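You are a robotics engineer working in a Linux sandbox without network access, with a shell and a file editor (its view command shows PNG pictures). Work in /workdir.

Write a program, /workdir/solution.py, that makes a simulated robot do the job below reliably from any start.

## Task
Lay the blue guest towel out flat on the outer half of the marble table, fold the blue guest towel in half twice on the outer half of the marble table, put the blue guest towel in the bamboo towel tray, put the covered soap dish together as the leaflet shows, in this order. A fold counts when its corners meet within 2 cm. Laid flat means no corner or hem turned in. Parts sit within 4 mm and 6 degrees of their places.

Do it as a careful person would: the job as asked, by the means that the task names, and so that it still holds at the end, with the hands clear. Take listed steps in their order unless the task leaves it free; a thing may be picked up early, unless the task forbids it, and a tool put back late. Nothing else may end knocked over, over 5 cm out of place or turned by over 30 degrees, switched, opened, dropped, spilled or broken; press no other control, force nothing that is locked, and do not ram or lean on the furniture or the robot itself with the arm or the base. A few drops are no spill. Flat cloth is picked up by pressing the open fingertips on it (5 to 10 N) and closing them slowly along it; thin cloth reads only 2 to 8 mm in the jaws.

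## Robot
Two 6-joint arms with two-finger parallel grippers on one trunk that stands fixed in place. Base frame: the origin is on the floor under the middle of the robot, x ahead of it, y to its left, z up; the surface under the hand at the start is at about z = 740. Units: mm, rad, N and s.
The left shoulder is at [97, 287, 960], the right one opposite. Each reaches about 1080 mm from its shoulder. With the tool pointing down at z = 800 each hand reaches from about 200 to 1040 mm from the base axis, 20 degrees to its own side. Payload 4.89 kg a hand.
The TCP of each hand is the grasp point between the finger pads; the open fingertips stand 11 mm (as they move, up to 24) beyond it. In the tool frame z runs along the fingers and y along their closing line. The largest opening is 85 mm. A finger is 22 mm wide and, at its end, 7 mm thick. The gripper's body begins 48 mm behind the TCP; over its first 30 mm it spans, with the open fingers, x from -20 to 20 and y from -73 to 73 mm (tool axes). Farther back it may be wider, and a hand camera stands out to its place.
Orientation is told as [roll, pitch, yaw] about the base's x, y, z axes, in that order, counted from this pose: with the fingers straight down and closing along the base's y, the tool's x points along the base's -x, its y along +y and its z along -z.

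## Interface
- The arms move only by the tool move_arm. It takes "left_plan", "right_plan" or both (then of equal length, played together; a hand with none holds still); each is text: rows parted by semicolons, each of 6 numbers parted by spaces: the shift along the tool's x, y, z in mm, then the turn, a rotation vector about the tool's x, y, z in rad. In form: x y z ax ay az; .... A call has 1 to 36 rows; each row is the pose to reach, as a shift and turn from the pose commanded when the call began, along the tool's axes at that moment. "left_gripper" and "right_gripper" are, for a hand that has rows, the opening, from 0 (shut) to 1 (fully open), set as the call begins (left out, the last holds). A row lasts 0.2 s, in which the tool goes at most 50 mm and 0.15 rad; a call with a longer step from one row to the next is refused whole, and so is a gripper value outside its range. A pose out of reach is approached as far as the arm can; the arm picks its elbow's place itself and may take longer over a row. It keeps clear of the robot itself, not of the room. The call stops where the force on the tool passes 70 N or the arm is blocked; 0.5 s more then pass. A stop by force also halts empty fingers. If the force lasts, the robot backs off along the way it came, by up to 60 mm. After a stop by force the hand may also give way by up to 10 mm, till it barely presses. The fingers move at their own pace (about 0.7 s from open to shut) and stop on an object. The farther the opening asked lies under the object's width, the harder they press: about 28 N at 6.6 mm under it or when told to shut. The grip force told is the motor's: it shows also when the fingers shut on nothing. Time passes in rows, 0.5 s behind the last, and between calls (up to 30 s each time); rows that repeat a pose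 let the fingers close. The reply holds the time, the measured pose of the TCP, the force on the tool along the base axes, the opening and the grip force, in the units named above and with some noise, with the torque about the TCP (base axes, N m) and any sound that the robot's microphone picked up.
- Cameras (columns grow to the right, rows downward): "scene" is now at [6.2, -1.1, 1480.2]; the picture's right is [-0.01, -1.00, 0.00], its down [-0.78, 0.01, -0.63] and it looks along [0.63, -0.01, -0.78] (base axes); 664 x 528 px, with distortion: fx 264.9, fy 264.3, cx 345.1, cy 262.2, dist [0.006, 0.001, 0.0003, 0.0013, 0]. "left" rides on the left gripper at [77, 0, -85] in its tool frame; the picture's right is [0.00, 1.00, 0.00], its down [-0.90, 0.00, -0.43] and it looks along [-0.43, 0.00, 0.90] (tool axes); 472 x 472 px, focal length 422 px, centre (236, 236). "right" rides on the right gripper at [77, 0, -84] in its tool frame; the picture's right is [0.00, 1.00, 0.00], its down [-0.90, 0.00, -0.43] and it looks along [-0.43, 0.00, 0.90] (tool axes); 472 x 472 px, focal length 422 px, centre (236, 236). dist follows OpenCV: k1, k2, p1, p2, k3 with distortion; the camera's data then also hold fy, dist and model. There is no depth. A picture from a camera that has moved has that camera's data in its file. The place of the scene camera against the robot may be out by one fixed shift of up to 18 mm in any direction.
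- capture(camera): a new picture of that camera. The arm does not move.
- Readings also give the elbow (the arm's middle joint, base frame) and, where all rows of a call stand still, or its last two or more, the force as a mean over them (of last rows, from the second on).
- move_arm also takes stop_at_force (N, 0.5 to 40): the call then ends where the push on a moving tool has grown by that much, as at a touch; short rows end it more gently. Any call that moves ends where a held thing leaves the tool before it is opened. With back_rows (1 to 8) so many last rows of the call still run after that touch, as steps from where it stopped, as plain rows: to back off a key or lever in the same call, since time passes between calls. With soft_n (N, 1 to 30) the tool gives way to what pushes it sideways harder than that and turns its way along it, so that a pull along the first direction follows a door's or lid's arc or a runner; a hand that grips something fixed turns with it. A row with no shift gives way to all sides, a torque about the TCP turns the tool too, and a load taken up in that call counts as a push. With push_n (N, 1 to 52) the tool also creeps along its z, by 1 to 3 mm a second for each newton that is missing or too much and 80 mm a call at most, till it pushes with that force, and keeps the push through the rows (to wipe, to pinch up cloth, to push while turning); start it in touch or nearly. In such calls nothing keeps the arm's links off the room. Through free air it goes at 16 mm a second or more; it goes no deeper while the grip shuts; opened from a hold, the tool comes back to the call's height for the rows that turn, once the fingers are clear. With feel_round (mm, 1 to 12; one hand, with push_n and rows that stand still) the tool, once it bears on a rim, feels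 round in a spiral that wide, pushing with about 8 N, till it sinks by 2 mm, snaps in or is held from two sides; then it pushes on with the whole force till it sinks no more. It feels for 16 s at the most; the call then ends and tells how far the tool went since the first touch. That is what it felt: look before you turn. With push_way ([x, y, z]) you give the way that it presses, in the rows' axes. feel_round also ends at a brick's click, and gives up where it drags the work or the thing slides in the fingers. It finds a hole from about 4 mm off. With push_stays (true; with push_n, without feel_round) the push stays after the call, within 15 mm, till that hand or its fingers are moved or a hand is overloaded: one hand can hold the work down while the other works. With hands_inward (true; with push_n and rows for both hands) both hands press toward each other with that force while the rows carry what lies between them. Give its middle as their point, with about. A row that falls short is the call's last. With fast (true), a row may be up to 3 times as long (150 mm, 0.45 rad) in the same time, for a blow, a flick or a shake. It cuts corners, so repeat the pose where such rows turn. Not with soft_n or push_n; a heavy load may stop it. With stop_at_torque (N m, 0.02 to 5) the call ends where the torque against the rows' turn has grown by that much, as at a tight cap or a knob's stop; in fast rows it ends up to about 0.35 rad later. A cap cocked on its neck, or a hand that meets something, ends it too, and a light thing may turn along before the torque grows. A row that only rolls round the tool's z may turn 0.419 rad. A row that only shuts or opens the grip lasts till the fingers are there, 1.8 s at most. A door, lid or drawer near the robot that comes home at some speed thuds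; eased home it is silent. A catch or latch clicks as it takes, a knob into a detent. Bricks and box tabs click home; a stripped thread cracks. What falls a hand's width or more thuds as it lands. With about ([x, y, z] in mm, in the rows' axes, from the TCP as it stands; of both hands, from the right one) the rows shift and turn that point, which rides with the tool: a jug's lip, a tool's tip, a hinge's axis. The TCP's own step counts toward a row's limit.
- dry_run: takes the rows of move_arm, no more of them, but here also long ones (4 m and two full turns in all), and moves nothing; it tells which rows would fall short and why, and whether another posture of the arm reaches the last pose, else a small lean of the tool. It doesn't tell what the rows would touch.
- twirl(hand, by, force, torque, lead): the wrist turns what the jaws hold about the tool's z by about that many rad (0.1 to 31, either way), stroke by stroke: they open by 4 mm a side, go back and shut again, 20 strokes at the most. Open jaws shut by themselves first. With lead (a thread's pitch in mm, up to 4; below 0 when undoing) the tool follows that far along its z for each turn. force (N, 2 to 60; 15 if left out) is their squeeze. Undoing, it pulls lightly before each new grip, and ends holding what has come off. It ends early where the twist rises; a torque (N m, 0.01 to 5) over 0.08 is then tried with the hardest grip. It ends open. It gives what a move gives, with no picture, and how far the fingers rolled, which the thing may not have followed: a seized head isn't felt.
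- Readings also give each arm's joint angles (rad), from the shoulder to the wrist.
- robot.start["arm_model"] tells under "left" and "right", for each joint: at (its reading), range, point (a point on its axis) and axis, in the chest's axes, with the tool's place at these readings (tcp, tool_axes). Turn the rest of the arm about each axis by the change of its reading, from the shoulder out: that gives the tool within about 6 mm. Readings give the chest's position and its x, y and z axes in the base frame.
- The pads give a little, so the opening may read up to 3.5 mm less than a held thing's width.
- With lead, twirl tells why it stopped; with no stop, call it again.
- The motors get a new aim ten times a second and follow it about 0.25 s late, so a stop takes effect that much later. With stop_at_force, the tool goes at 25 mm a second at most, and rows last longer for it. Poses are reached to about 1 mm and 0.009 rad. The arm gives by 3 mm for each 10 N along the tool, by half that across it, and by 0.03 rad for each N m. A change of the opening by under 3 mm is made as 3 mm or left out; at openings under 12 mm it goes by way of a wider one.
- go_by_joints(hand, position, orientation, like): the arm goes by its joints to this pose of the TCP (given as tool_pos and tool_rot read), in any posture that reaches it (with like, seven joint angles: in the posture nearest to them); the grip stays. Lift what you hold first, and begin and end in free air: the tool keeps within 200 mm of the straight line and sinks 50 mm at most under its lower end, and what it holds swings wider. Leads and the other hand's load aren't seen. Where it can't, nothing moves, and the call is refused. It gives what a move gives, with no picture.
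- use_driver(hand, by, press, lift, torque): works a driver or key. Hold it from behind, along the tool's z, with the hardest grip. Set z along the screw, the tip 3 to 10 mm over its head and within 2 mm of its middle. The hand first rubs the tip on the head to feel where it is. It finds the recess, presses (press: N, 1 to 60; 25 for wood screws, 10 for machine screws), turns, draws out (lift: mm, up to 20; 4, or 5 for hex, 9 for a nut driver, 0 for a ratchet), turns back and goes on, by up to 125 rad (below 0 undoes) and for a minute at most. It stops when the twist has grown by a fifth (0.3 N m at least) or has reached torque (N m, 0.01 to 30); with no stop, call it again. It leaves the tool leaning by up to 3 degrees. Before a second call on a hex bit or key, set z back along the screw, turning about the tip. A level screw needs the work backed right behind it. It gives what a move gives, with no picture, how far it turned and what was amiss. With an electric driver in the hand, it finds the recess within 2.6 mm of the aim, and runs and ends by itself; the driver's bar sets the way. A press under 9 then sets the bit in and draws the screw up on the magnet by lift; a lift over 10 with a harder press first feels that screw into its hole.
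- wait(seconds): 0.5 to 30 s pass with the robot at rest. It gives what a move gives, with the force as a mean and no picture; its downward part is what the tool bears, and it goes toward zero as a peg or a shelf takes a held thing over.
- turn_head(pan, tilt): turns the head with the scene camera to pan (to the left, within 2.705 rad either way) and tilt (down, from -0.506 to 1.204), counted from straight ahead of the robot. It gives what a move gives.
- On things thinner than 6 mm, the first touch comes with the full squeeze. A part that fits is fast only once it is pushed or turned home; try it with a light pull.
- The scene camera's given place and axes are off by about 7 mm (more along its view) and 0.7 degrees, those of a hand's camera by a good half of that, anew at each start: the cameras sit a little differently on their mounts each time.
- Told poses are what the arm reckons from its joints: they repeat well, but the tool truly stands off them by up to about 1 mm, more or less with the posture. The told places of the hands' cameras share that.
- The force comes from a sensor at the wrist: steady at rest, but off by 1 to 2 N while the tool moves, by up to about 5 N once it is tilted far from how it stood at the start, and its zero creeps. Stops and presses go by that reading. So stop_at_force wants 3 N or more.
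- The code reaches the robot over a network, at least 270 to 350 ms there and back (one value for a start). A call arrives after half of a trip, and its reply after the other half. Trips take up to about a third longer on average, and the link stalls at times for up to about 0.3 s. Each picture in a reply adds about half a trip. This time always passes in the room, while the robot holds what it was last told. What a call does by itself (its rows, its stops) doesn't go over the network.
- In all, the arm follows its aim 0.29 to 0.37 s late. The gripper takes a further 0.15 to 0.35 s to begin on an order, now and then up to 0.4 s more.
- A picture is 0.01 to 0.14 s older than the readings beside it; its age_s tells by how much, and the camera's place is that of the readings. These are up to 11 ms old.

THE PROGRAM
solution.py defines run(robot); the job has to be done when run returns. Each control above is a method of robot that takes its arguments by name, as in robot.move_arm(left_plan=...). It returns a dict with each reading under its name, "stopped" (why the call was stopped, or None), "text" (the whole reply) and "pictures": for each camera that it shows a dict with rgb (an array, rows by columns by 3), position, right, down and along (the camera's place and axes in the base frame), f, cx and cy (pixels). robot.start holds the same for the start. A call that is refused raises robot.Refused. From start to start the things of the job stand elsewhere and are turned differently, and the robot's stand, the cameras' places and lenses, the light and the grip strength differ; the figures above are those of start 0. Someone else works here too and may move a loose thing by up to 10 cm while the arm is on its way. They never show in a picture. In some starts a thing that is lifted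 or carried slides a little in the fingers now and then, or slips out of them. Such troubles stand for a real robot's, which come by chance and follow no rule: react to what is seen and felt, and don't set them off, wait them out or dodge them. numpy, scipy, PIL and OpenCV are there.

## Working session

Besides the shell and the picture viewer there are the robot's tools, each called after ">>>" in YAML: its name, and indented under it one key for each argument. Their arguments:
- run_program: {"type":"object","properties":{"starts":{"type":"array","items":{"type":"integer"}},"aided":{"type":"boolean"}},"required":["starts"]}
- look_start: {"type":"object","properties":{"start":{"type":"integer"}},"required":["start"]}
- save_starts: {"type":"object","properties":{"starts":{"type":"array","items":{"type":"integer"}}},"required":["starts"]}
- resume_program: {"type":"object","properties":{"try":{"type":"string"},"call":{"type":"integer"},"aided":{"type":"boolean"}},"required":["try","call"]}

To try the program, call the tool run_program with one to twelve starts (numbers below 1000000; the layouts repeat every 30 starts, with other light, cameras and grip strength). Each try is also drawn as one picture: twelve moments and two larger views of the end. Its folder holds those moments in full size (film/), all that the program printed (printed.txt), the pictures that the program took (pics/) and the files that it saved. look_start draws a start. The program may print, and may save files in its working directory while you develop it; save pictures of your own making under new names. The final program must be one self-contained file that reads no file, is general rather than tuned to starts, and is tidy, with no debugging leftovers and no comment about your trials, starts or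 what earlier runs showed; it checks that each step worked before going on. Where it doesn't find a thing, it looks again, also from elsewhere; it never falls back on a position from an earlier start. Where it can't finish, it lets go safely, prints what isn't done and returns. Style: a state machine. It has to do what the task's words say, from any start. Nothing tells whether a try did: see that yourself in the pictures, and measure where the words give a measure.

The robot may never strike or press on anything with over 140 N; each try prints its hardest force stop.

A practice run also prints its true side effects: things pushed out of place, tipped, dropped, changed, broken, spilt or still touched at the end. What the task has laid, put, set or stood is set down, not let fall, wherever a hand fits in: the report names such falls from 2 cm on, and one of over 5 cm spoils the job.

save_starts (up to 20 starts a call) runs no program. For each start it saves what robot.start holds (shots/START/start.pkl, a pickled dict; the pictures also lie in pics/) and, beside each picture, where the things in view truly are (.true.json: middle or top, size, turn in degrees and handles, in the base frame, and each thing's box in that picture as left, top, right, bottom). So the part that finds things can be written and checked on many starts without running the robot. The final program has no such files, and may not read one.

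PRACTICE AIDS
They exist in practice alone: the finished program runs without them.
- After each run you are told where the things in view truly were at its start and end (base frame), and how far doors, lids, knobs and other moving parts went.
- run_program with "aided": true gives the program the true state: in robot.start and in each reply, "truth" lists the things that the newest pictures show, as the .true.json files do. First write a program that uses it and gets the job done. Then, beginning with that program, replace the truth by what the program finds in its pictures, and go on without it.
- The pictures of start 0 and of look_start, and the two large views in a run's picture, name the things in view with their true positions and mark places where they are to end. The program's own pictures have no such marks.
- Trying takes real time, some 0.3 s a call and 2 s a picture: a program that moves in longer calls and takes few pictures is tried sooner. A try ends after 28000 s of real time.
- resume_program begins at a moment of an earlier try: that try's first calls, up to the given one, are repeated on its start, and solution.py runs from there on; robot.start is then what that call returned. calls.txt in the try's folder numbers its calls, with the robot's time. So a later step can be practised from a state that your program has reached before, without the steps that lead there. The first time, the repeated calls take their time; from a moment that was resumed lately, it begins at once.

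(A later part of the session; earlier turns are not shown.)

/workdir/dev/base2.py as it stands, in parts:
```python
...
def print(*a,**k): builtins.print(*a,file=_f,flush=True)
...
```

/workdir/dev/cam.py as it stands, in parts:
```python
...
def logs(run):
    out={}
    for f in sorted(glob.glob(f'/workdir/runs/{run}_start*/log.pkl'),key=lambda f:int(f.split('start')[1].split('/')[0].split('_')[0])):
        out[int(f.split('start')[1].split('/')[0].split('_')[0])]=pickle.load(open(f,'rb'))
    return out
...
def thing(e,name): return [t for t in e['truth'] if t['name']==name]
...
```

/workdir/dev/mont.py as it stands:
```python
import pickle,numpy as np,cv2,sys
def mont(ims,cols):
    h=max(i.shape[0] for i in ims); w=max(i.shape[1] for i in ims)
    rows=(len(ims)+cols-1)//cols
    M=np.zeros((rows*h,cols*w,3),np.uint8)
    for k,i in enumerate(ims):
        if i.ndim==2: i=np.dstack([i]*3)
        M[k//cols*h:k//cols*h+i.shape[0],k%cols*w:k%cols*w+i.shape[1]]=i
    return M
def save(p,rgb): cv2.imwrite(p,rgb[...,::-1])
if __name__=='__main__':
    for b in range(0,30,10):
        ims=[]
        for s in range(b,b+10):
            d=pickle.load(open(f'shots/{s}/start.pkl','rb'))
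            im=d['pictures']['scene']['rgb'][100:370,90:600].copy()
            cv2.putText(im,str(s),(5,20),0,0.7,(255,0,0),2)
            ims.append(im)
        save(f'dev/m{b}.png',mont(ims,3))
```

View /workdir/dev/a.png

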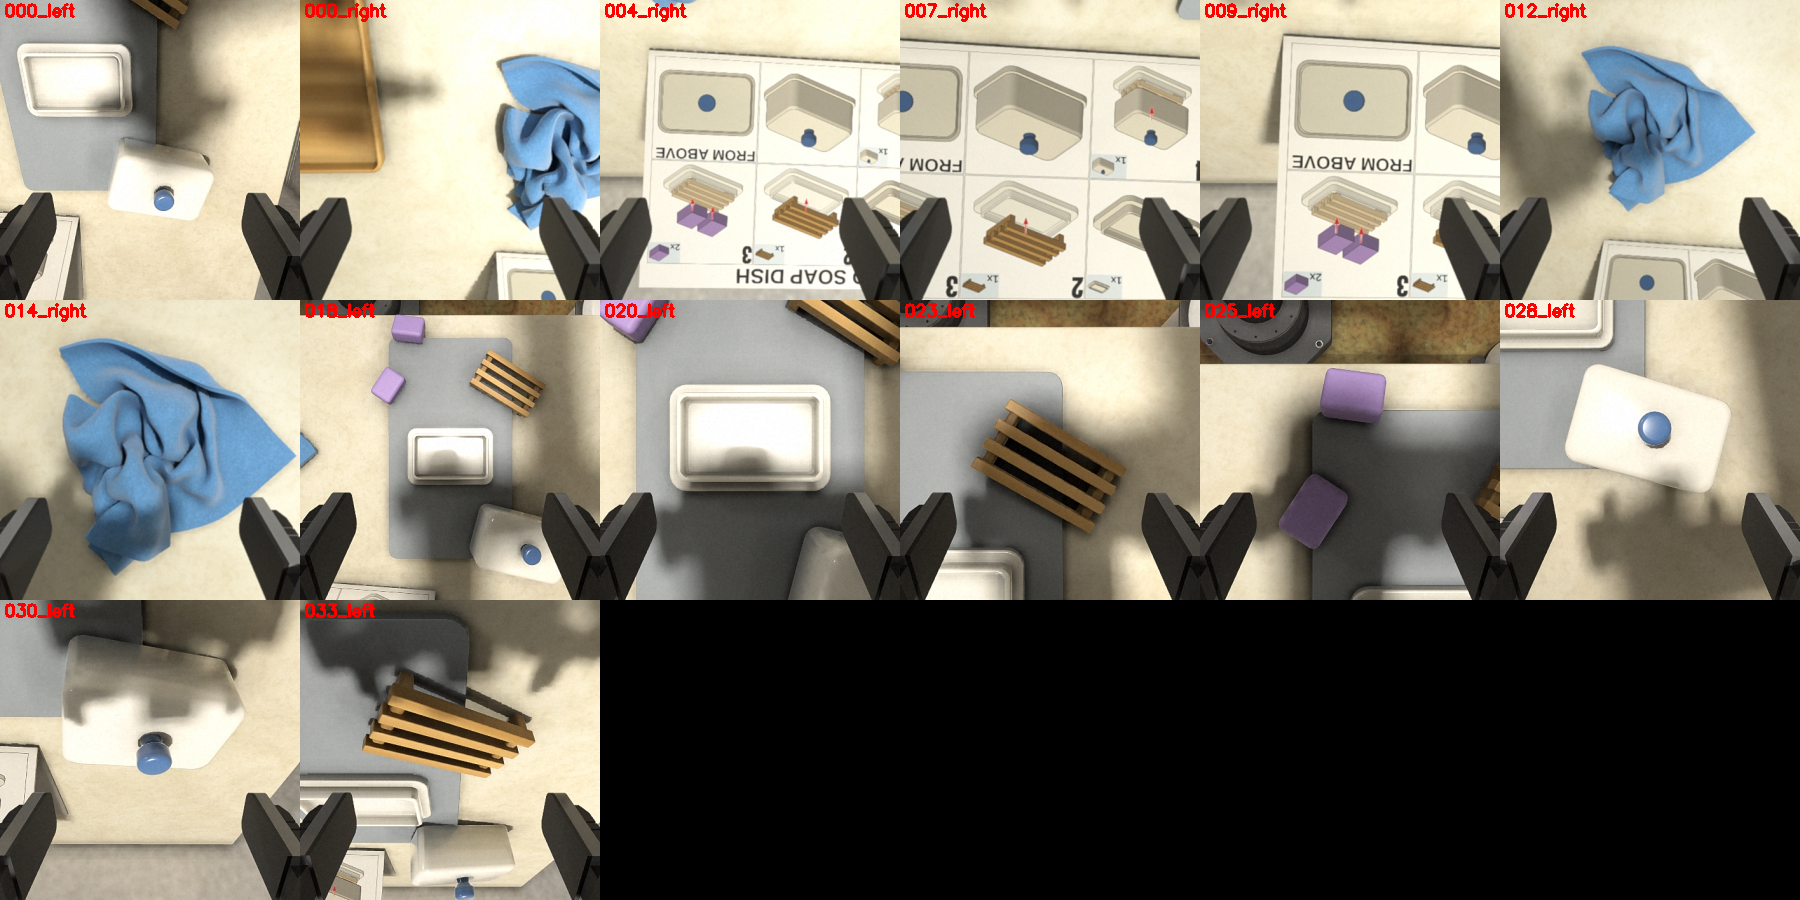

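```bash
mkdir -p /workdir/src; cd /workdir; cat > src/a_geometry.py <<'E'
"""Lay out, fold and stow the guest towel, then put the covered soap dish together.

The job runs as a state machine (class Job). Every state looks first, acts, and
leaves it to a fresh look to decide what comes next. All seeing is done with the
two hand cameras, whose mounts are calibrated on the outline of the open fingers.
Lengths are in mm, angles in rad, forces in N, places in the base frame.
"""
from collections import namedtuple

import cv2
import numpy as np
from scipy.ndimage import map_coordinates
from scipy.spatial.transform import Rotation

HANDS = ('left', 'right')
AHEAD, LEFT, UP = np.eye(3)
TABLE_Z = 740.0

Pose = namedtuple('Pose', 'place axes')


class Trouble(Exception):
    """The job cannot be carried on."""


# ---------------------------------------------------------------- geometry

def unit(vector):
    vector = np.asarray(vector, float)
    return vector / max(np.linalg.norm(vector), 1e-9)


def distance(a, b):
    return float(np.linalg.norm(np.asarray(a) - b))


def at(point, z):
    """The point moved to the height z."""
    return np.array([point[0], point[1], z], float)


def wrap(angle, period=2 * np.pi):
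    return (angle + period / 2) % period - period / 2


def turn(vector):
    return Rotation.from_rotvec(vector).as_matrix()


def turn_between(a, b):
    """Rotation vector, in the axes a, that leads from a to b."""
    return Rotation.from_matrix(a.T @ b).as_rotvec()


def heading(vector):
    return float(np.arctan2(vector[1], vector[0]))


def tilt_of(pose):
    return float(np.arccos(np.clip(pose.axes[2, 2], -1, 1)))


def level(point, yaw=0.0):
    """Pose of a thing that stands upright."""
    return Pose(np.asarray(point, float), turn(yaw * UP))


def to_base(pose, points):
    return pose.place + np.asarray(points, float) @ pose.axes.T


def to_own(pose, points):
    return (np.asarray(points, float) - pose.place) @ pose.axes


def compose(outer, inner):
    return Pose(to_base(outer, inner.place), outer.axes @ inner.axes)


def inverse(pose):
    return Pose(-pose.place @ pose.axes, pose.axes.T)


def downward(yaw=0.0, pitch=0.0, roll=0.0):
    """Axes of a tool that points down, turned as the robot tells orientations."""
    return Rotation.from_euler('xyz', [roll, pitch, yaw]).as_matrix() @ np.diag([-1.0, 1.0, -1.0])


def fingertip(opening):
    """How far the fingertips stand beyond the TCP."""
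    return float(np.interp(opening, [0, 30, 50, 60, 70, 85], [24, 23.5, 21, 19, 16, 11]))


def prism(length, width, radius, bottom, top, shift=(0, 0)):
    """Vertices of an upright prism with rounded corners."""
    angles = np.radians(np.arange(7.5, 360, 15))
    ring = np.c_[np.cos(angles), np.sin(angles)]
    ring = np.sign(ring) * [length / 2 - radius, width / 2 - radius] + radius * ring + shift
    return np.vstack([np.c_[ring, np.full(len(ring), z)] for z in (bottom, top)])


def rounded_block(length, width, radius, bottom, top, bevel):
    """Vertices of a prism whose upper and lower edges are rounded as well."""
    layers = []
    for angle in (0, np.pi / 6, np.pi / 3, np.pi / 2):
        inset, rise = bevel * (1 - np.cos(angle)), bevel * (1 - np.sin(angle))
        layers.append(prism(length - 2 * inset, width - 2 * inset, max(radius - inset, 0.1),
                            bottom + rise, top - rise))
    return np.vstack(layers)
E
cat > src/b_pictures.py <<'E'


# ---------------------------------------------------------------- pictures

CAMERA = Pose(np.array([77.0, 0.0, -84.8]),
              turn(np.radians(-25.5) * LEFT) @ np.array([[0.0, -1, 0], [1, 0, 0], [0, 0, 1]]))
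EXACT_MOUNT = Pose(np.zeros(3), np.eye(3))


def brightness(rgb):
    return rgb.mean(-1)


def darkness(rgb):
    return -rgb.mean(-1)


def blueness(rgb):
    red, green, blue = np.moveaxis(rgb, -1, 0)
    return 200 * (np.minimum(blue, 1.6 * green) - np.maximum(red, 0.4 * green)) / (brightness(rgb) + 40)


def lilacness(rgb):
    red, green, blue = np.moveaxis(rgb, -1, 0)
    return 200 * (np.minimum(0.5 * (red + blue), 1.15 * red) - green) / (brightness(rgb) + 40)


def woodiness(rgb):
    red, _, blue = np.moveaxis(rgb, -1, 0)
    return 200 * (red - 1.25 * blue) / (brightness(rgb) + 40)


class View:
    """A hand camera's picture, with the camera's place corrected by its mount's error."""

    def __init__(self, picture, mount=EXACT_MOUNT, opening=85.0):
        axes = np.array([picture[key] for key in ('right', 'down', 'along')], float).T
        told = Pose(np.array(picture['position'], float), Rotation.from_matrix(axes).as_matrix())
        self.tool = compose(told, inverse(CAMERA))
        self.camera = compose(told, mount)
        self.focal = picture['f']
        self.centre = np.array([picture['cx'], picture['cy']]) - 0.5
        self.rgb = cv2.GaussianBlur(np.asarray(picture['rgb'], np.float32), (0, 0), 0.7)
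        self.channels = {}
        self.free = np.zeros(self.rgb.shape[:2], np.uint8)
        self.free[2:-2, 2:-2] = 1
        for side in (-1, 1):
            self.hide(self.tool, prism(25, 10, 1, -48, fingertip(opening) + 1.5, (0, side * (opening / 2 + 3.2))))
            self.hide(self.tool, prism(26, 30, 1, -48, fingertip(opening) - 10, (0, side * (opening / 2 + 18))))

    def hide(self, pose, vertices):
        """Mark the pixels that a convex body covers as not to be used."""
        pixels = np.rint(self.project(to_base(pose, vertices))).astype(np.int32)
        cv2.fillConvexPoly(self.free, cv2.convexHull(pixels), 0)

    def project(self, points):
        own = to_own(self.camera, points)
        return self.centre + self.focal * own[..., :2] / np.maximum(own[..., 2:], 1.0)

    def locate(self, pixels, z):
        """Where the rays through the pixels meet the height z."""
        pixels = (np.asarray(pixels, float) - self.centre) / self.focal
        rays = np.concatenate([pixels, np.ones_like(pixels[..., :1])], -1) @ self.camera.axes.T
        return self.camera.place + rays * (z - self.camera.place[2]) / rays[..., 2:]

    def sees(self, pixels):
        return map_coordinates(self.free, np.moveaxis(pixels[..., ::-1], -1, 0), order=0) > 0

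    def sample(self, channel, pixels):
        if channel not in self.channels:
            self.channels[channel] = channel(self.rgb)
        return map_coordinates(self.channels[channel], np.moveaxis(pixels[..., ::-1], -1, 0),
                               order=1, mode='nearest')

    def find_edges(self, channel, pixels, normals, reach, either_way=False):
        """Offsets along the normals to where the channel drops most, and the size of that drop."""
        steps = np.arange(-reach - 1.5, reach + 1.6, 0.5)
        profile = self.sample(channel, pixels[:, None] + normals[:, None] * steps[:, None])
        drop, steps = profile[:, :-4] - profile[:, 4:], steps[2:-2]
        if either_way:
            drop = abs(drop)
        best = 1 + (drop * np.exp(-0.5 * (steps / reach) ** 2))[:, 1:-1].argmax(1)
        before, peak, after = (drop[np.arange(len(drop)), best + k] for k in (-1, 0, 1))
        shift = np.clip((before - after) / np.minimum(2 * (before - 2 * peak + after), -1e-6), -1, 1)
        return steps[best] + 0.5 * shift, peak


class Chart:
    """The pictures of a level plane, put together as seen from straight above."""

    def __init__(self, views, middle, size, z, cell=2.0):
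        self.cell = cell
        self.corner = at(np.asarray(middle[:2]) - np.asarray(size) / 2, z)
        counts = (np.asarray(size) / cell).astype(int) + 1
        self.points = self.place(np.moveaxis(np.indices(counts), 0, -1))
        self.rgb = np.zeros(self.points.shape, np.float32)
        nearest = np.full(counts, np.inf)
        for view in views:
            pixels = view.project(self.points).astype(np.float32)
            away = np.linalg.norm(self.points - view.camera.place, axis=-1)
            use = (cv2.remap(view.free, pixels, None, cv2.INTER_NEAREST) > 0) & (away < nearest)
            self.rgb[use] = cv2.remap(view.rgb, pixels, None, cv2.INTER_LINEAR)[use]
            nearest[use] = away[use]
        self.seen = np.isfinite(nearest)

    def place(self, cells):
        cells = np.asarray(cells, float) * self.cell
        return self.corner + np.concatenate([cells, np.zeros_like(cells[..., :1])], -1)

    def read(self, layer, points):
        cells = (np.asarray(points)[..., :2] - self.corner[:2]) / self.cell
        return map_coordinates(layer.astype(np.float32), np.moveaxis(cells, -1, 0), order=1)

    def blobs(self, mask, least, most=np.inf, bridge=0.0, speck=4.0):
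        """Masks of the connected patches with an area in the given range, largest first."""
        mask = (mask & self.seen).astype(np.uint8)
        for operation, span in ((cv2.MORPH_OPEN, speck), (cv2.MORPH_CLOSE, bridge)):
            width = 2 * int(span / self.cell / 2) + 1
            mask = cv2.morphologyEx(mask, operation, cv2.getStructuringElement(cv2.MORPH_ELLIPSE, (width, width)))
        _, labels, stats, _ = cv2.connectedComponentsWithStats(mask)
        areas = stats[:, cv2.CC_STAT_AREA] * self.cell ** 2
        return [labels == k for k in np.argsort(-areas) if k and least <= areas[k] <= most]

    def box(self, mask):
        """Pose, length and width of the smallest rectangle round a patch."""
        middle, sides, angle = cv2.minAreaRect(self.points[mask][:, :2].astype(np.float32))
        yaw = np.radians(angle + (90 if sides[1] > sides[0] else 0))
        return level(at(middle, self.corner[2]), yaw), max(sides), min(sides)


def settle(pose, start, slack, pivot, terms, scale):
    """Robust Gauss-Newton steps that bring a body's points onto edges found in pictures.

    Each term holds a function from the pose to pixels, the edge pixels, their normals and
    weights. slack is how far each of the six coordinates is expected to lie from start.
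    """
    def moved(step):
        axes = turn(step[3:]) @ pose.axes
        return Pose(to_base(pose, pivot) + step[:3] - axes @ pivot, axes)

    def misses(trial):
        return np.concatenate([((draw(trial) - edges) * normals).sum(1) for draw, edges, normals, _ in terms])

    weights = np.concatenate([term[3] for term in terms])
    probe = np.array([0.1, 0.1, 0.1, 0.001, 0.001, 0.001])
    stiffness = 1 / np.square(slack)
    now = misses(pose)
    slopes = np.array([(misses(moved(step)) - now) / step.sum() for step in np.diag(probe)]).T
    drift = np.r_[to_base(pose, pivot) - to_base(start, pivot), start.axes @ turn_between(start.axes, pose.axes)]
    step = np.zeros(6)
    for _ in range(6):
        trust = weights / (1 + ((now + slopes @ step) / scale) ** 2)
        normal = slopes.T * trust
        step = -np.linalg.solve(normal @ slopes + np.diag(stiffness), normal @ now + stiffness * drift)
    return moved(step), abs(now + slopes @ step)


def finger_outline():
    """Points on the outline of the open fingers and a point inside for each, in the camera's axes."""
    points, ahead, inside = [], [], []
    for side in (-1, 1):
        for start, end, count in (((10.2, 44.1, 8.85), (10.2, 47.4, 8.85), 8),
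                                  ((4, 42.6, 11.36), (-5, 42.6, 11.36), 12),
                                  ((-11, 42.6, 3), (-11, 42.6, -18), 24),
                                  ((11, 48.95, 4), (11, 48.95, 1), 5)):
            line = np.linspace(start, end, count) * [1, side, 1]
            points.append(line)
            ahead.append(line + unit(line[-1] - line[0]))
            inside.append(np.tile([0, 46 * side, -5], (count, 1)))
    return [to_own(CAMERA, np.vstack(group)) for group in (points, ahead, inside)]


def calibrate(picture):
    """The error of a hand camera's mount, and the share of the fingers' outline that fits it."""
    view = View(picture)
    points, ahead, inside = finger_outline()

    def draw(mount, own=points):
        own = to_own(mount, own)
        return view.centre + view.focal * own[..., :2] / own[..., 2:]

    pixels = draw(EXACT_MOUNT)
    normals = (draw(EXACT_MOUNT, ahead) - pixels)[:, ::-1] * [1, -1]
    normals *= np.sign(((pixels - draw(EXACT_MOUNT, inside)) * normals).sum(1))[:, None]
    normals /= np.linalg.norm(normals, axis=1)[:, None]

    shifts = np.mgrid[-7:7.1:0.5, -7:7.1:0.5, -14:14.1:1.0].reshape(3, -1).T
    trials = draw(EXACT_MOUNT, points[::3] - shifts[:, None])
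    within, without = (view.sample(brightness, trials + side * 2 * normals[::3]) for side in (-1, 1))
    score = np.clip(np.log((without + 20) / (within + 20)), -0.5, 0.8).sum(1)
    mount = Pose(shifts[score.argmax()], np.eye(3))
    for reach in (4, 3, 2):
        pixels = draw(mount)
        offsets, strength = view.find_edges(darkness, pixels, normals, reach)
        usable = (strength > 10) & (pixels < len(view.rgb) - 3).all(1) & (pixels > 2).all(1)
        term = (draw, pixels + normals * offsets[:, None], normals, 4.0 * usable)
        mount, miss = settle(mount, EXACT_MOUNT, [2.1, 2.1, 4.5, 0.005, 0.005, 0.005], np.zeros(3), [term], reach / 4)
    return mount, float(np.mean(usable & (miss < 0.4)))


class Shape:
    """A rigid thing, as convex pieces that each stand out in one colour channel."""

    def __init__(self, size, *pieces):
        self.size = np.array(size, float)
        self.pieces = pieces

    def outline(self, view, pose, spacing=3.0):
        """For each piece: points of its outline in the thing's axes, their pixels and outward normals."""
        for vertices, channel, contrast in self.pieces:
            pixels = view.project(to_base(pose, vertices))
            ring = cv2.convexHull(pixels.astype(np.float32), returnPoints=False)[:, 0]
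            ring = np.r_[ring, ring[0]]
            sides = np.diff(pixels[ring], axis=0)
            lengths = np.linalg.norm(sides, axis=1) + 1e-9
            run = np.r_[0, np.cumsum(lengths)]
            stations = np.linspace(0, run[-1], int(np.clip(run[-1] / spacing, 12, 200)), endpoint=False)
            side = np.searchsorted(run, stations, 'right') - 1
            points = np.array([np.interp(stations, run, column) for column in vertices[ring].T]).T
            normals = sides[side, ::-1] * [1, -1] / lengths[side, None]
            yield points, view.project(to_base(pose, points)), normals, channel, contrast

    def fit(self, views, start, slack, reaches=(6, 4, 2, 1.5)):
        """The pose near start that fits the pictures best, and the share of the outline found there.

        slack is the expected error sideways, in height, in tilt and in yaw; reaches are in mm.
        """
        slack = np.array(slack, float)[[0, 0, 1, 2, 2, 3]]
        pose = start
        for reach in reaches:
            terms, sharp, owners, visible = [], [], [], []
            for index, view in enumerate(views):
                zoom = view.focal / distance(view.camera.place, pose.place)
                for points, pixels, normals, channel, contrast in self.outline(view, pose):
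                    offsets, strength = view.find_edges(channel, pixels, normals, max(reach * zoom, 2.0), contrast < 0)
                    edges = pixels + normals * offsets[:, None]
                    seen = view.sees(edges + 2 * normals) & view.sees(edges - 2 * normals)
                    weights = seen * np.clip(strength / abs(contrast) - 0.5, 0, 1)
                    terms.append((lambda trial, view=view, points=points: view.project(to_base(trial, points)),
                                  edges, normals, weights))
                    sharp.append(weights > 0.3)
                    visible.append(seen)
                    owners.append(np.full(len(points), index))
            pose, miss = settle(pose, start, slack, self.size * UP / 2, terms, max(reach * zoom / 3, 0.8))
        found = np.concatenate(sharp) & (miss < 1.5)
        owners, visible = np.concatenate(owners), np.concatenate(visible)
        shares = [found[owners == k].sum() / max(visible[owners == k].sum(), 0.4 * np.sum(owners == k))
                  for k in range(len(views))]
        return pose, float(min(shares))
E
cat > dev/lib.py <<'E'
import sys,glob,pickle,time
sys.path.insert(0,'/workdir/dev')
for _f in sorted(glob.glob('/workdir/src/[a-d]_*.py')): exec(compile(open(_f).read(),_f,'exec'))
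from cam import logs,get,thing,label,mont,save
np.set_printoptions(precision=2,suppress=True,linewidth=200)
def mounts(L):
    M={}
    for h in HANDS:
        c=[calibrate(e['pic']) for e in L if e['cam']==h and e['width']>84][:3]
        M[h]=max(c,key=lambda c:c[1])[0]
    return M
def V(e,M): return View(e['pic'],M[e['cam']],e['width'])
def draw(view,items,k=2,crop=None):
    im=cv2.resize((255*(np.clip(view.rgb,0,255)/255)**.7).astype(np.uint8),None,fx=k,fy=k,interpolation=cv2.INTER_CUBIC)
    for shape,pose in items:
        for pts,px,n,ch,c in shape.outline(view,pose):
            for p in px: cv2.circle(im,tuple(np.rint((p+.5)*k-.5).astype(int)),0 if k<3 else 1,(255,0,0),-1)
    if crop:
        c=np.clip(((view.project(to_base(items[0][1],items[0][0].size*UP/2))+.5)*k).astype(int),crop//2,472*k-crop//2); im=im[c[1]-crop//2:c[1]+crop//2,c[0]-crop//2:c[0]+crop//2]
    return im
def show(ch): return np.clip(ch.rgb[::-1,::-1],0,255).astype(np.uint8).copy()
def px(ch,p):
    c=(np.asarray(p)[:2]-ch.corner[:2])/ch.cell
    return int(round(ch.rgb.shape[1]-1-c[1])),int(round(ch.rgb.shape[0]-1-c[0]))
E
cat > dev/t1.py <<'E'
from lib import *
print(CAMERA.axes.T)
D=logs('007')
for s in D:
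    out=[]
    for e in D[s]:
        if e['cam']=='left':
            t=time.process_time(); m,q=calibrate(e['pic']); t=time.process_time()-t
            out.append(np.r_[m.place,np.degrees(Rotation.from_matrix(m.axes).as_rotvec()),q])
    out=np.array(out); g=out[out[:,6]>.75]; print(s,'q',out[:,6],'mean',g.mean(0)[:6],'sd',g.std(0)[:6],round(t,2))
E
cd dev; python3 t1.py
```

```text
[[ 0.    1.    0.  ]
 [-0.9   0.   -0.43]
 [-0.43  0.    0.9 ]]
1 q [0.99 0.76 0.99 1.   0.94 0.65 0.92 0.99] mean [ 1.18  1.58  6.4  -0.32  0.08 -0.15] sd [0.28 0.1  0.02 0.08 0.11 0.08] 0.08
3 q [1.   0.86 1.   0.98 0.44 0.64 0.8  1.  ] mean [ 1.35  2.17 -4.84 -0.01 -0.05  0.06] sd [0.19 0.16 0.06 0.08 0.08 0.03] 0.07
4 q [0.96 0.98 0.96 0.96 0.93 0.87 0.88 0.93] mean [-2.05 -3.47 -2.08 -0.23 -0.05  0.09] sd [0.14 0.08 0.03 0.05 0.05 0.03] 0.07
8 q [0.91 0.95 0.99 0.93 0.95 0.89 0.97 1.  ] mean [-1.63  1.75  0.4   0.05  0.42 -0.02] sd [0.11 0.13 0.04 0.07 0.05 0.01] 0.08
10 q [0.98 1.   0.99 1.   1.   0.76 0.92 0.99] mean [-1.16  2.17  1.27 -0.12 -0.34 -0.07] sd [0.17 0.06 0.07 0.03 0.06 0.06] 0.08
11 q [1.   0.79 0.94 1.   0.99 0.99 0.9  0.99] mean [-3.24 -1.35 -4.72 -0.05 -0.06  0.75] sd [0.18 0.07 0.03 0.04 0.06 0.05] 0.08
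13 q [0.96 0.93 0.97 0.99 0.98 0.9  0.96 0.94] mean [ 2.72 -0.24 -1.49  0.06  0.08 -0.24] sd [0.2  0.11 0.05 0.06 0.08 0.04] 0.08
19 q [0.94 0.89 0.98 0.96 0.82 0.96 0.9  0.9 ] mean [ 3.21  1.22  4.77 -0.17 -0.04 -0.17] sd [0.25 0.12 0.04 0.08 0.1  0.06] 0.07
21 q [0.92 0.88 0.95 0.89 0.93 0.78 0.9  0.95] mean [ 0.18 -1.71  5.71  0.27 -0.1  -0.15] sd [0.27 0.04 0.09 0.03 0.08 0.11] 0.09
24 q [0.98 0.86 0.96 0.98 0.99 1.   0.95 0.95] mean [ 0.03  1.26  0.75 -0.07  0.13  0.25] sd [0.19 0.1  0.06 0.06 0.08 0.03] 0.08
25 q [0.99 0.89 0.98 0.98 0.96 0.95 0.96 1.  ] mean [ 2.99  3.2   6.75 -0.22  0.21  0.23] sd [0.18 0.12 0.04 0.06 0.08 0.03] 0.07
26 q [0.92 0.93 0.92 0.97 0.92 0.94 0.96 1.  ] mean [-0.34 -0.15 -0.34  0.27 -0.23 -0.34] sd [0.21 0.09 0.06 0.05 0.08 0.04] 0.07
```

```bash
cd /workdir; cat > src/c_things.py <<'E'


# ---------------------------------------------------------------- rigid things

BOARD_TOP = TABLE_Z + 8
TRAY = Shape((300, 220, 28), (prism(300, 220, 14, 0, 28), woodiness, 15))
DISH = Shape((130, 86, 20), (prism(130, 86, 12, 1, 8), brightness, 8))
GRID = Shape((100, 56, 22), *[(prism(100, 8.5, 0.5, 15, 22, (0, side)), woodiness, 15)
                              for side in np.linspace(-23.75, 23.75, 4)])
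SOAP = Shape((46, 34, 22), (rounded_block(46, 34, 5, 0, 22, 3), lilacness, 15))
KNOB = (rounded_block(22, 22, 11, 66, 78, 2), blueness, 25)
COVER = Shape((123, 79, 78), KNOB, (rounded_block(123, 79, 12, 0, 56, 2), brightness, -5))
E
cat > dev/t2.py <<'E'
from lib import *
D=logs('007'); ims=[]
SH={'china soap dish':DISH,'bamboo drain grid':GRID,'lavender guest soap':SOAP,'china soap dish cover':COVER}
def true_pose(t,S):
    return level(np.array(t['centre'])-UP*S.size[2]/2,np.radians(t['yaw']))
if __name__=='__main__':
  for s in D:
    M=mounts(D[s]); seen={}
    for e in D[s]:
        for t in e['truth']:
            if t['name']=='china soap dish': dish=t
    for e in D[s]:
        if e['tag'] in SH:
            S=SH[e['tag']]; v=V(e,M)
            t=min(thing(e,e['tag']) or [dish],key=lambda t:distance(t['centre'][:2],v.tool.place[:2]))
            p0=true_pose(t,S); t0=time.process_time()
            p,q=S.fit([v],p0,[3,1,.15,.1]); c=to_base(p,S.size*UP/2)
            print(s,e['tag'][-10:].ljust(10),'d',c-t['centre'],'yaw %.1f'%np.degrees(wrap(heading(p.axes[:,0])-np.radians(t['yaw']))),'tilt %.1f/%d'%(np.degrees(tilt_of(p)),t['tilt']),'q %.2f'%q,'%.2f'%(time.process_time()-t0))
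            if s in(1,25,8) and e['tag'] not in seen: ims.append(draw(v,[(S,p)],2,640)); seen[e['tag']]=1
  save('a.png',mont(ims[:8],4)[:, :])
E
cd dev; python3 t2.py | sort -k2,3 -s
```

```text
1  soap dish d [ 1.33 -0.26 -3.05] yaw -0.8 tilt 1.5/0 q 0.94 0.01
3  soap dish d [ 1.84  0.29 -2.7 ] yaw -0.4 tilt 2.3/0 q 0.98 0.01
4  soap dish d [ 1.13 -0.23 -3.13] yaw -0.7 tilt 1.4/0 q 0.89 0.01
8  soap dish d [ 1.75 -1.34 -2.96] yaw -0.8 tilt 1.7/0 q 0.86 0.01
10  soap dish d [ 2.18  0.37 -2.41] yaw 0.1 tilt 2.4/0 q 0.84 0.01
11  soap dish d [ 1.99  0.52 -2.57] yaw -0.2 tilt 2.4/0 q 0.95 0.01
13  soap dish d [ 2.03 -0.29 -2.43] yaw -0.4 tilt 2.3/0 q 0.93 0.01
19  soap dish d [ 1.04  0.67 -2.74] yaw -0.7 tilt 1.6/0 q 0.93 0.01
21  soap dish d [ 2.73  0.57 -1.43] yaw -0.2 tilt 1.0/0 q 0.99 0.01
24  soap dish d [ 1.36 -0.67 -2.48] yaw -0.3 tilt 2.4/0 q 0.94 0.01
25  soap dish d [ 1.37  0.17 -2.24] yaw -0.1 tilt 1.3/0 q 0.93 0.01
26  soap dish d [ 2.72  0.04 -2.76] yaw -0.1 tilt 1.5/0 q 0.95 0.01
1 dish cover d [ 1.15 -0.72 -6.36] yaw -0.2 tilt 0.8/0 q 0.77 0.01
3 dish cover d [ 0.98 -0.06 -4.83] yaw 0.1 tilt 0.3/0 q 0.74 0.01
4 dish cover d [ 0.    0.18 -5.94] yaw 0.0 tilt 0.6/0 q 0.79 0.01
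8 dish cover d [ 1.02 -1.85 -5.51] yaw -0.2 tilt 6.0/5 q 0.78 0.01
10 dish cover d [ 1.49  0.46 -4.97] yaw 0.1 tilt 0.9/0 q 0.77 0.01
11 dish cover d [ 0.6   0.44 -5.06] yaw -0.2 tilt 0.6/0 q 0.73 0.01
13 dish cover d [ 0.57 -0.12 -4.82] yaw -0.3 tilt 0.8/0 q 0.76 0.01
19 dish cover d [ 1.69  0.44 -6.04] yaw 0.1 tilt 1.7/0 q 0.84 0.01
21 dish cover d [ 2.75 -0.72 -4.49] yaw 0.2 tilt 1.2/0 q 0.81 0.01
24 dish cover d [-0.45 -1.27 -5.03] yaw 0.2 tilt 5.9/5 q 0.79 0.01
25 dish cover d [-0.38 -1.07 -4.51] yaw 0.0 tilt 4.9/5 q 0.82 0.01
26 dish cover d [ 0.33 -0.56 -5.07] yaw -0.1 tilt 5.1/4 q 0.79 0.01
1 drain grid d [ 0.06 -1.1   0.89] yaw 0.3 tilt 3.2/5 q 0.86 0.02
3 drain grid d [-0.35 -0.08  0.89] yaw 0.5 tilt 3.2/5 q 0.78 0.01
4 drain grid d [-0.28 -0.4   0.04] yaw -0.3 tilt 2.9/5 q 0.80 0.01
8 drain grid d [ 0.72 -0.46 -0.31] yaw 0.3 tilt 12.1/14 q 0.67 0.02
10 drain grid d [-0.3   0.45  0.85] yaw -0.5 tilt 2.3/0 q 0.80 0.01
11 drain grid d [ 0.48  0.04 -0.31] yaw 0.2 tilt 4.1/5 q 0.86 0.01
13 drain grid d [ 0.58 -0.89  0.43] yaw 0.4 tilt 3.7/5 q 0.80 0.01
19 drain grid d [-0.23 -0.14  1.24] yaw 0.1 tilt 2.3/5 q 0.76 0.01
21 drain grid d [-0.03 -0.98  1.79] yaw 0.0 tilt 3.5/5 q 0.79 0.01
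24 drain grid d [-0.93 -0.95  0.44] yaw 0.3 tilt 1.6/0 q 0.79 0.01
25 drain grid d [-0.37 -0.09 -0.19] yaw 0.0 tilt 6.3/5 q 0.67 0.01
26 drain grid d [ 1.06 -0.51 -1.92] yaw -0.2 tilt 14.6/14 q 0.74 0.01
1 guest soap d [-0.1  -0.66 -1.48] yaw -0.2 tilt 6.0/0 q 0.93 0.01
1 guest soap d [-0.24 -0.71 -0.5 ] yaw -1.0 tilt 6.7/0 q 0.95 0.01
3 guest soap d [ 0.9   0.48 -0.46] yaw -2.7 tilt 8.9/15 q 0.86 0.01
3 guest soap d [ 0.08  0.34 -0.5 ] yaw -0.2 tilt 8.0/0 q 0.92 0.01
4 guest soap d [ 0.02 -0.74 -1.93] yaw 0.2 tilt 12.6/13 q 0.97 0.01
4 guest soap d [-0.05 -0.58 -2.07] yaw -0.4 tilt 7.4/0 q 0.99 0.01
8 guest soap d [-0.02 -0.84  0.16] yaw -0.3 tilt 4.2/0 q 0.67 0.01
8 guest soap d [ 0.44 -1.32 -0.07] yaw 0.0 tilt 7.8/0 q 0.81 0.01
10 guest soap d [ 0.74  0.28 -1.24] yaw -0.4 tilt 4.7/0 q 0.89 0.01
10 guest soap d [ 0.44  0.15 -0.43] yaw -0.1 tilt 7.5/0 q 0.91 0.01
11 guest soap d [ 1.11 -0.09 -2.54] yaw -1.4 tilt 16.8/18 q 0.98 0.01
11 guest soap d [ 0.04  0.67 -0.61] yaw 0.5 tilt 7.5/0 q 0.96 0.01
13 guest soap d [ 0.75 -0.52 -1.73] yaw 0.3 tilt 7.0/0 q 0.87 0.01
13 guest soap d [ 0.38 -0.11 -0.33] yaw 0.3 tilt 5.2/0 q 0.95 0.01
19 guest soap d [ 0.13 -0.18 -1.54] yaw 0.1 tilt 6.1/0 q 0.96 0.01
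19 guest soap d [-0.18  0.73 -0.95] yaw -3.2 tilt 9.4/13 q 0.81 0.01
21 guest soap d [ 1.9   0.05 -1.69] yaw 0.7 tilt 13.3/13 q 0.96 0.01
21 guest soap d [ 1.79  0.52 -0.77] yaw -0.2 tilt 10.9/12 q 0.76 0.01
24 guest soap d [-0.46 -0.99 -1.  ] yaw -0.5 tilt 5.9/0 q 0.91 0.01
24 guest soap d [-0.33 -0.75  0.09] yaw -0.5 tilt 5.7/0 q 0.95 0.01
25 guest soap d [-0.01 -0.05 -0.14] yaw 0.4 tilt 3.0/0 q 0.96 0.01
25 guest soap d [-0.03 -0.03 -0.  ] yaw -0.2 tilt 3.8/0 q 0.86 0.01
26 guest soap d [ 1.49 -0.24 -2.03] yaw 0.7 tilt 5.1/0 q 0.91 0.01
26 guest soap d [ 0.88 -0.4  -0.69] yaw 0.3 tilt 5.8/0 q 0.91 0.01
```

View /workdir/dev/a.png

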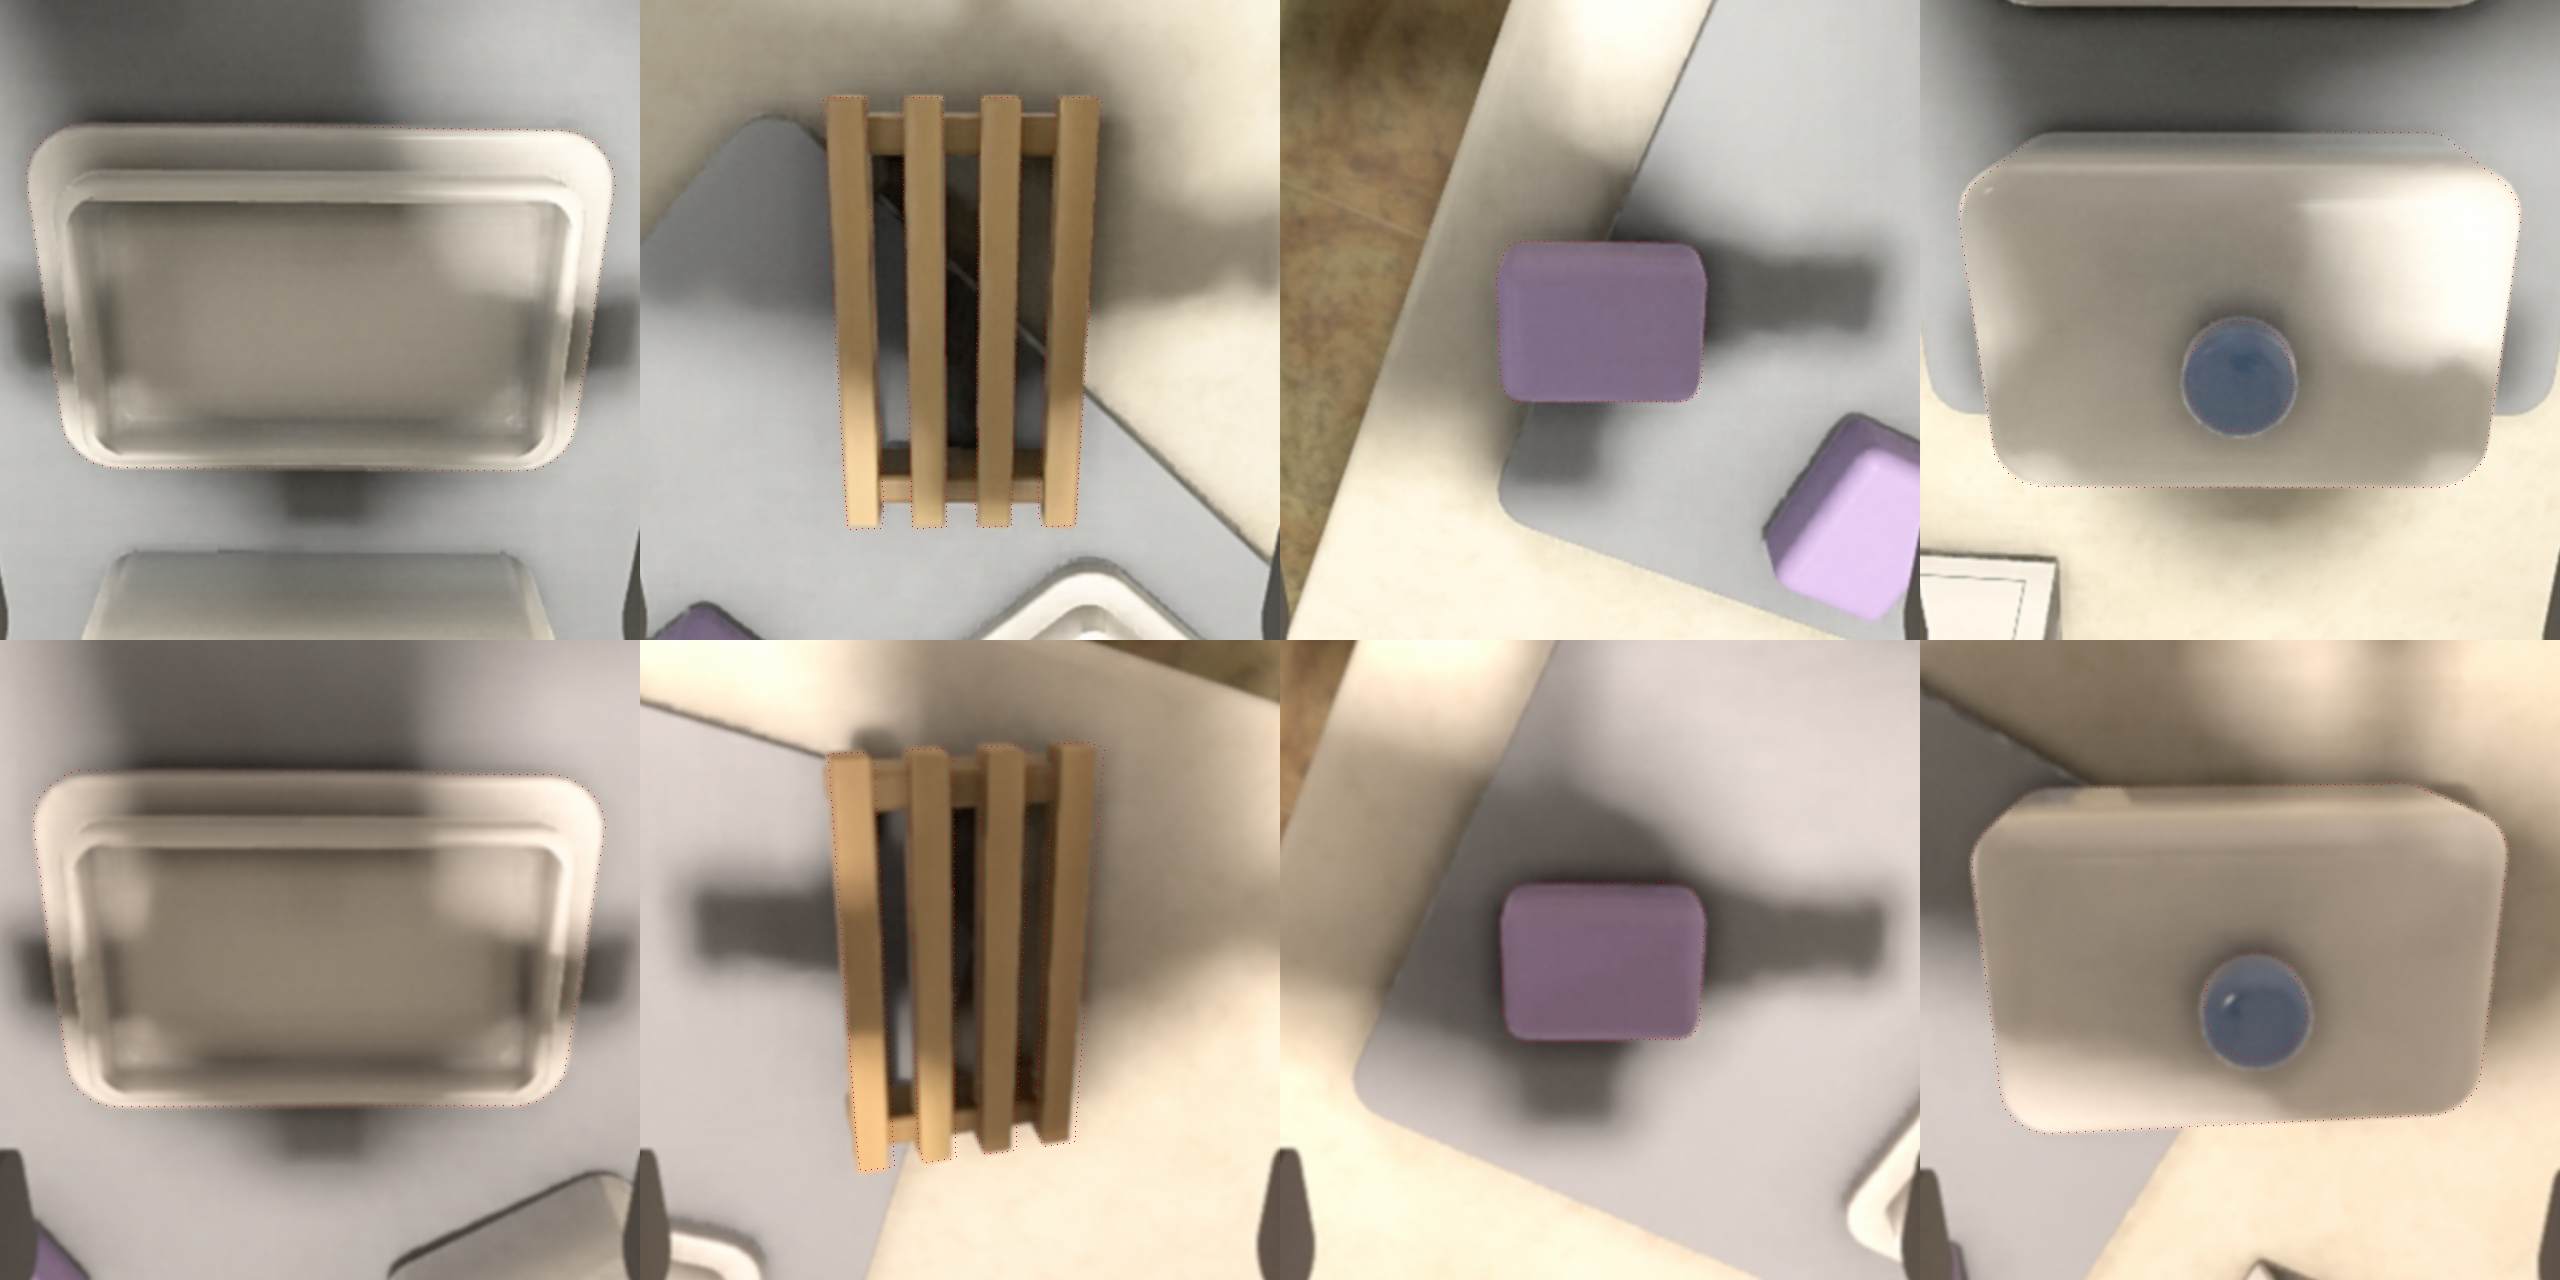

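```bash
cd /workdir/dev; cat > t3.py <<'E'
from lib import *
from t2 import true_pose
from scipy.optimize import least_squares
D=logs('007')
MK={'china soap dish':(lambda p:Shape((130,86,20),(rounded_block(p[0],p[1],p[2],0,p[3],p[4]),brightness,8)),[130,86,12,6,1.]),
 'bamboo drain grid':(lambda p:Shape((100,56,22),*[(prism(p[0],p[1],.5,22-p[2],22,(0,s)),woodiness,15) for s in np.linspace(-p[3],p[3],4)]),[100,8.5,6,23.75]),
 'lavender guest soap':(lambda p:Shape((46,34,22),(rounded_block(p[0],p[1],p[2],0,22,p[3]),lilacness,15)),[46,34,5,3.]),
 'china soap dish cover':(lambda p:Shape((123,79,78),(rounded_block(p[0],p[0],p[0]/2,78-p[1],78,2),blueness,25),(rounded_block(p[2],p[3],p[4],0,p[5],p[6]),brightness,-5)),[22,12,123,79,12,52,2.]),
 'tray':(lambda p:Shape((300,220,28),(prism(p[0],p[1],p[2],0,p[3]),woodiness,15)),[300,220,14,28.])}
data={k:[] for k in MK}
for s in D:
    M=mounts(D[s]); T={}
    for e in D[s]:
        for t in e['truth']: T[t['name'],tuple(t.get('centre',()))]=t
    for e in D[s]:
        if e['cam']=='scene': continue
        v=V(e,M)
        for (n,_),t in T.items():
            if n not in MK or t.get('tilt',0)>0: continue
            S=MK[n][0](MK[n][1])
            p=true_pose(t,S) if n!='tray' else level(at(t['top'],740),np.radians(t['yaw']))
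            if distance(v.camera.place,p.place)>(330 if n!='tray' else 520): continue
            if v.sees(v.project(to_base(p,S.pieces[-1][0]))).mean()>.8: data[n].append((v,p))
for n,(mk,x) in MK.items():
    x=np.array(x,float); print(n,len(data[n]))
    for it in range(8):
        S=mk(x); A=[];b=[];Q=[];dd=[]
        for v,p0 in data[n]:
            p,q=S.fit([v],p0,[2,.02,.0003,.05],(4,2,1.5)); Q.append(q); dd.append(p.place-p0.place)
            rows=[];rs=[]
            for k,(pts,pix,nor,ch,c) in enumerate(S.outline(v,p)):
                off,st=v.find_edges(ch,pix,nor,4,c<0); ok=(st>abs(c))&v.sees(pix+4*nor)&v.sees(pix-4*nor)
                def sup(Sx,pp): return (v.project(to_base(pp,Sx.pieces[k][0]))@nor.T).max(0)
                s0=sup(S,p); J=[(sup(mk(x+d),p)-s0)/.05 for d in np.eye(len(x))*.05]
                w=ok/np.sqrt(1+(off/.8)**2); rows.append(np.array(J).T*w[:,None]); rs.append(off*w)
            A.append(np.vstack(rows)); b.append(np.concatenate(rs))
        A=np.vstack(A); b=np.concatenate(b); x=x+np.linalg.solve(A.T@A+np.eye(len(x))*3,A.T@b)
        if it in(0,6,7): print('  ',x,'q %.2f rms %.2f'%(np.mean(Q),b.std()),'d',np.mean(dd,0),np.std(dd,0))
E
python3 t3.py
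```

```text
china soap dish 14
   [130.26  85.88  13.21   5.84   0.75] q 0.83 rms 0.51 d [ 1.73 -0.22  0.  ] [1.45 0.66 0.  ]
   [130.34  85.65  14.     5.77   0.45] q 0.89 rms 0.46 d [ 1.67 -0.22  0.  ] [1.48 0.66 0.01]
   [130.31  85.63  13.99   5.79   0.42] q 0.89 rms 0.46 d [ 1.66 -0.22  0.  ] [1.48 0.66 0.01]
bamboo drain grid 3
   [99.8   8.46  6.21 23.81] q 0.69 rms 0.51 d [-0.38 -0.06  0.  ] [0.31 0.57 0.  ]
   [99.44  8.19  7.43 24.  ] q 0.71 rms 0.49 d [-0.29 -0.01  0.  ] [0.38 0.6  0.  ]
   [99.41  8.16  7.66 24.01] q 0.71 rms 0.48 d [-0.26  0.03  0.  ] [0.39 0.62 0.  ]
lavender guest soap 31
   [45.9  33.83  5.47  3.32] q 0.77 rms 0.32 d [ 0.03  0.09 -0.  ] [0.53 0.6  0.  ]
   [45.91 34.02  5.82  4.57] q 0.91 rms 0.24 d [ 0.13 -0.2   0.  ] [0.4  0.54 0.  ]
   [45.91 34.03  5.82  4.58] q 0.91 rms 0.24 d [ 0.14 -0.2   0.  ] [0.4  0.54 0.  ]
china soap dish cover 8
   [ 21.97  11.6  122.62  79.1   12.34  52.11   2.44] q 0.81 rms 0.41 d [ 0.33 -0.03 -0.01] [0.61 0.45 0.  ]
   [ 22.06   9.95 122.67  79.63  13.36  53.3    4.61] q 0.90 rms 0.40 d [ 0.2  -0.07 -0.  ] [0.59 0.48 0.01]
   [ 22.07   9.82 122.7   79.67  13.44  53.45   4.81] q 0.90 rms 0.40 d [ 0.19 -0.07  0.  ] [0.59 0.48 0.01]
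tray 5
   [300.32 219.97  14.38  26.22] q 0.87 rms 0.24 d [ 0.96 -0.84 -0.01] [1.05 1.1  0.  ]
   [300.21 219.81  14.89  25.66] q 1.00 rms 0.25 d [ 0.76 -0.47 -0.  ] [1.14 1.06 0.  ]
   [300.2  219.8   14.89  25.66] q 1.00 rms 0.25 d [ 0.76 -0.47 -0.  ] [1.14 1.06 0.  ]
```

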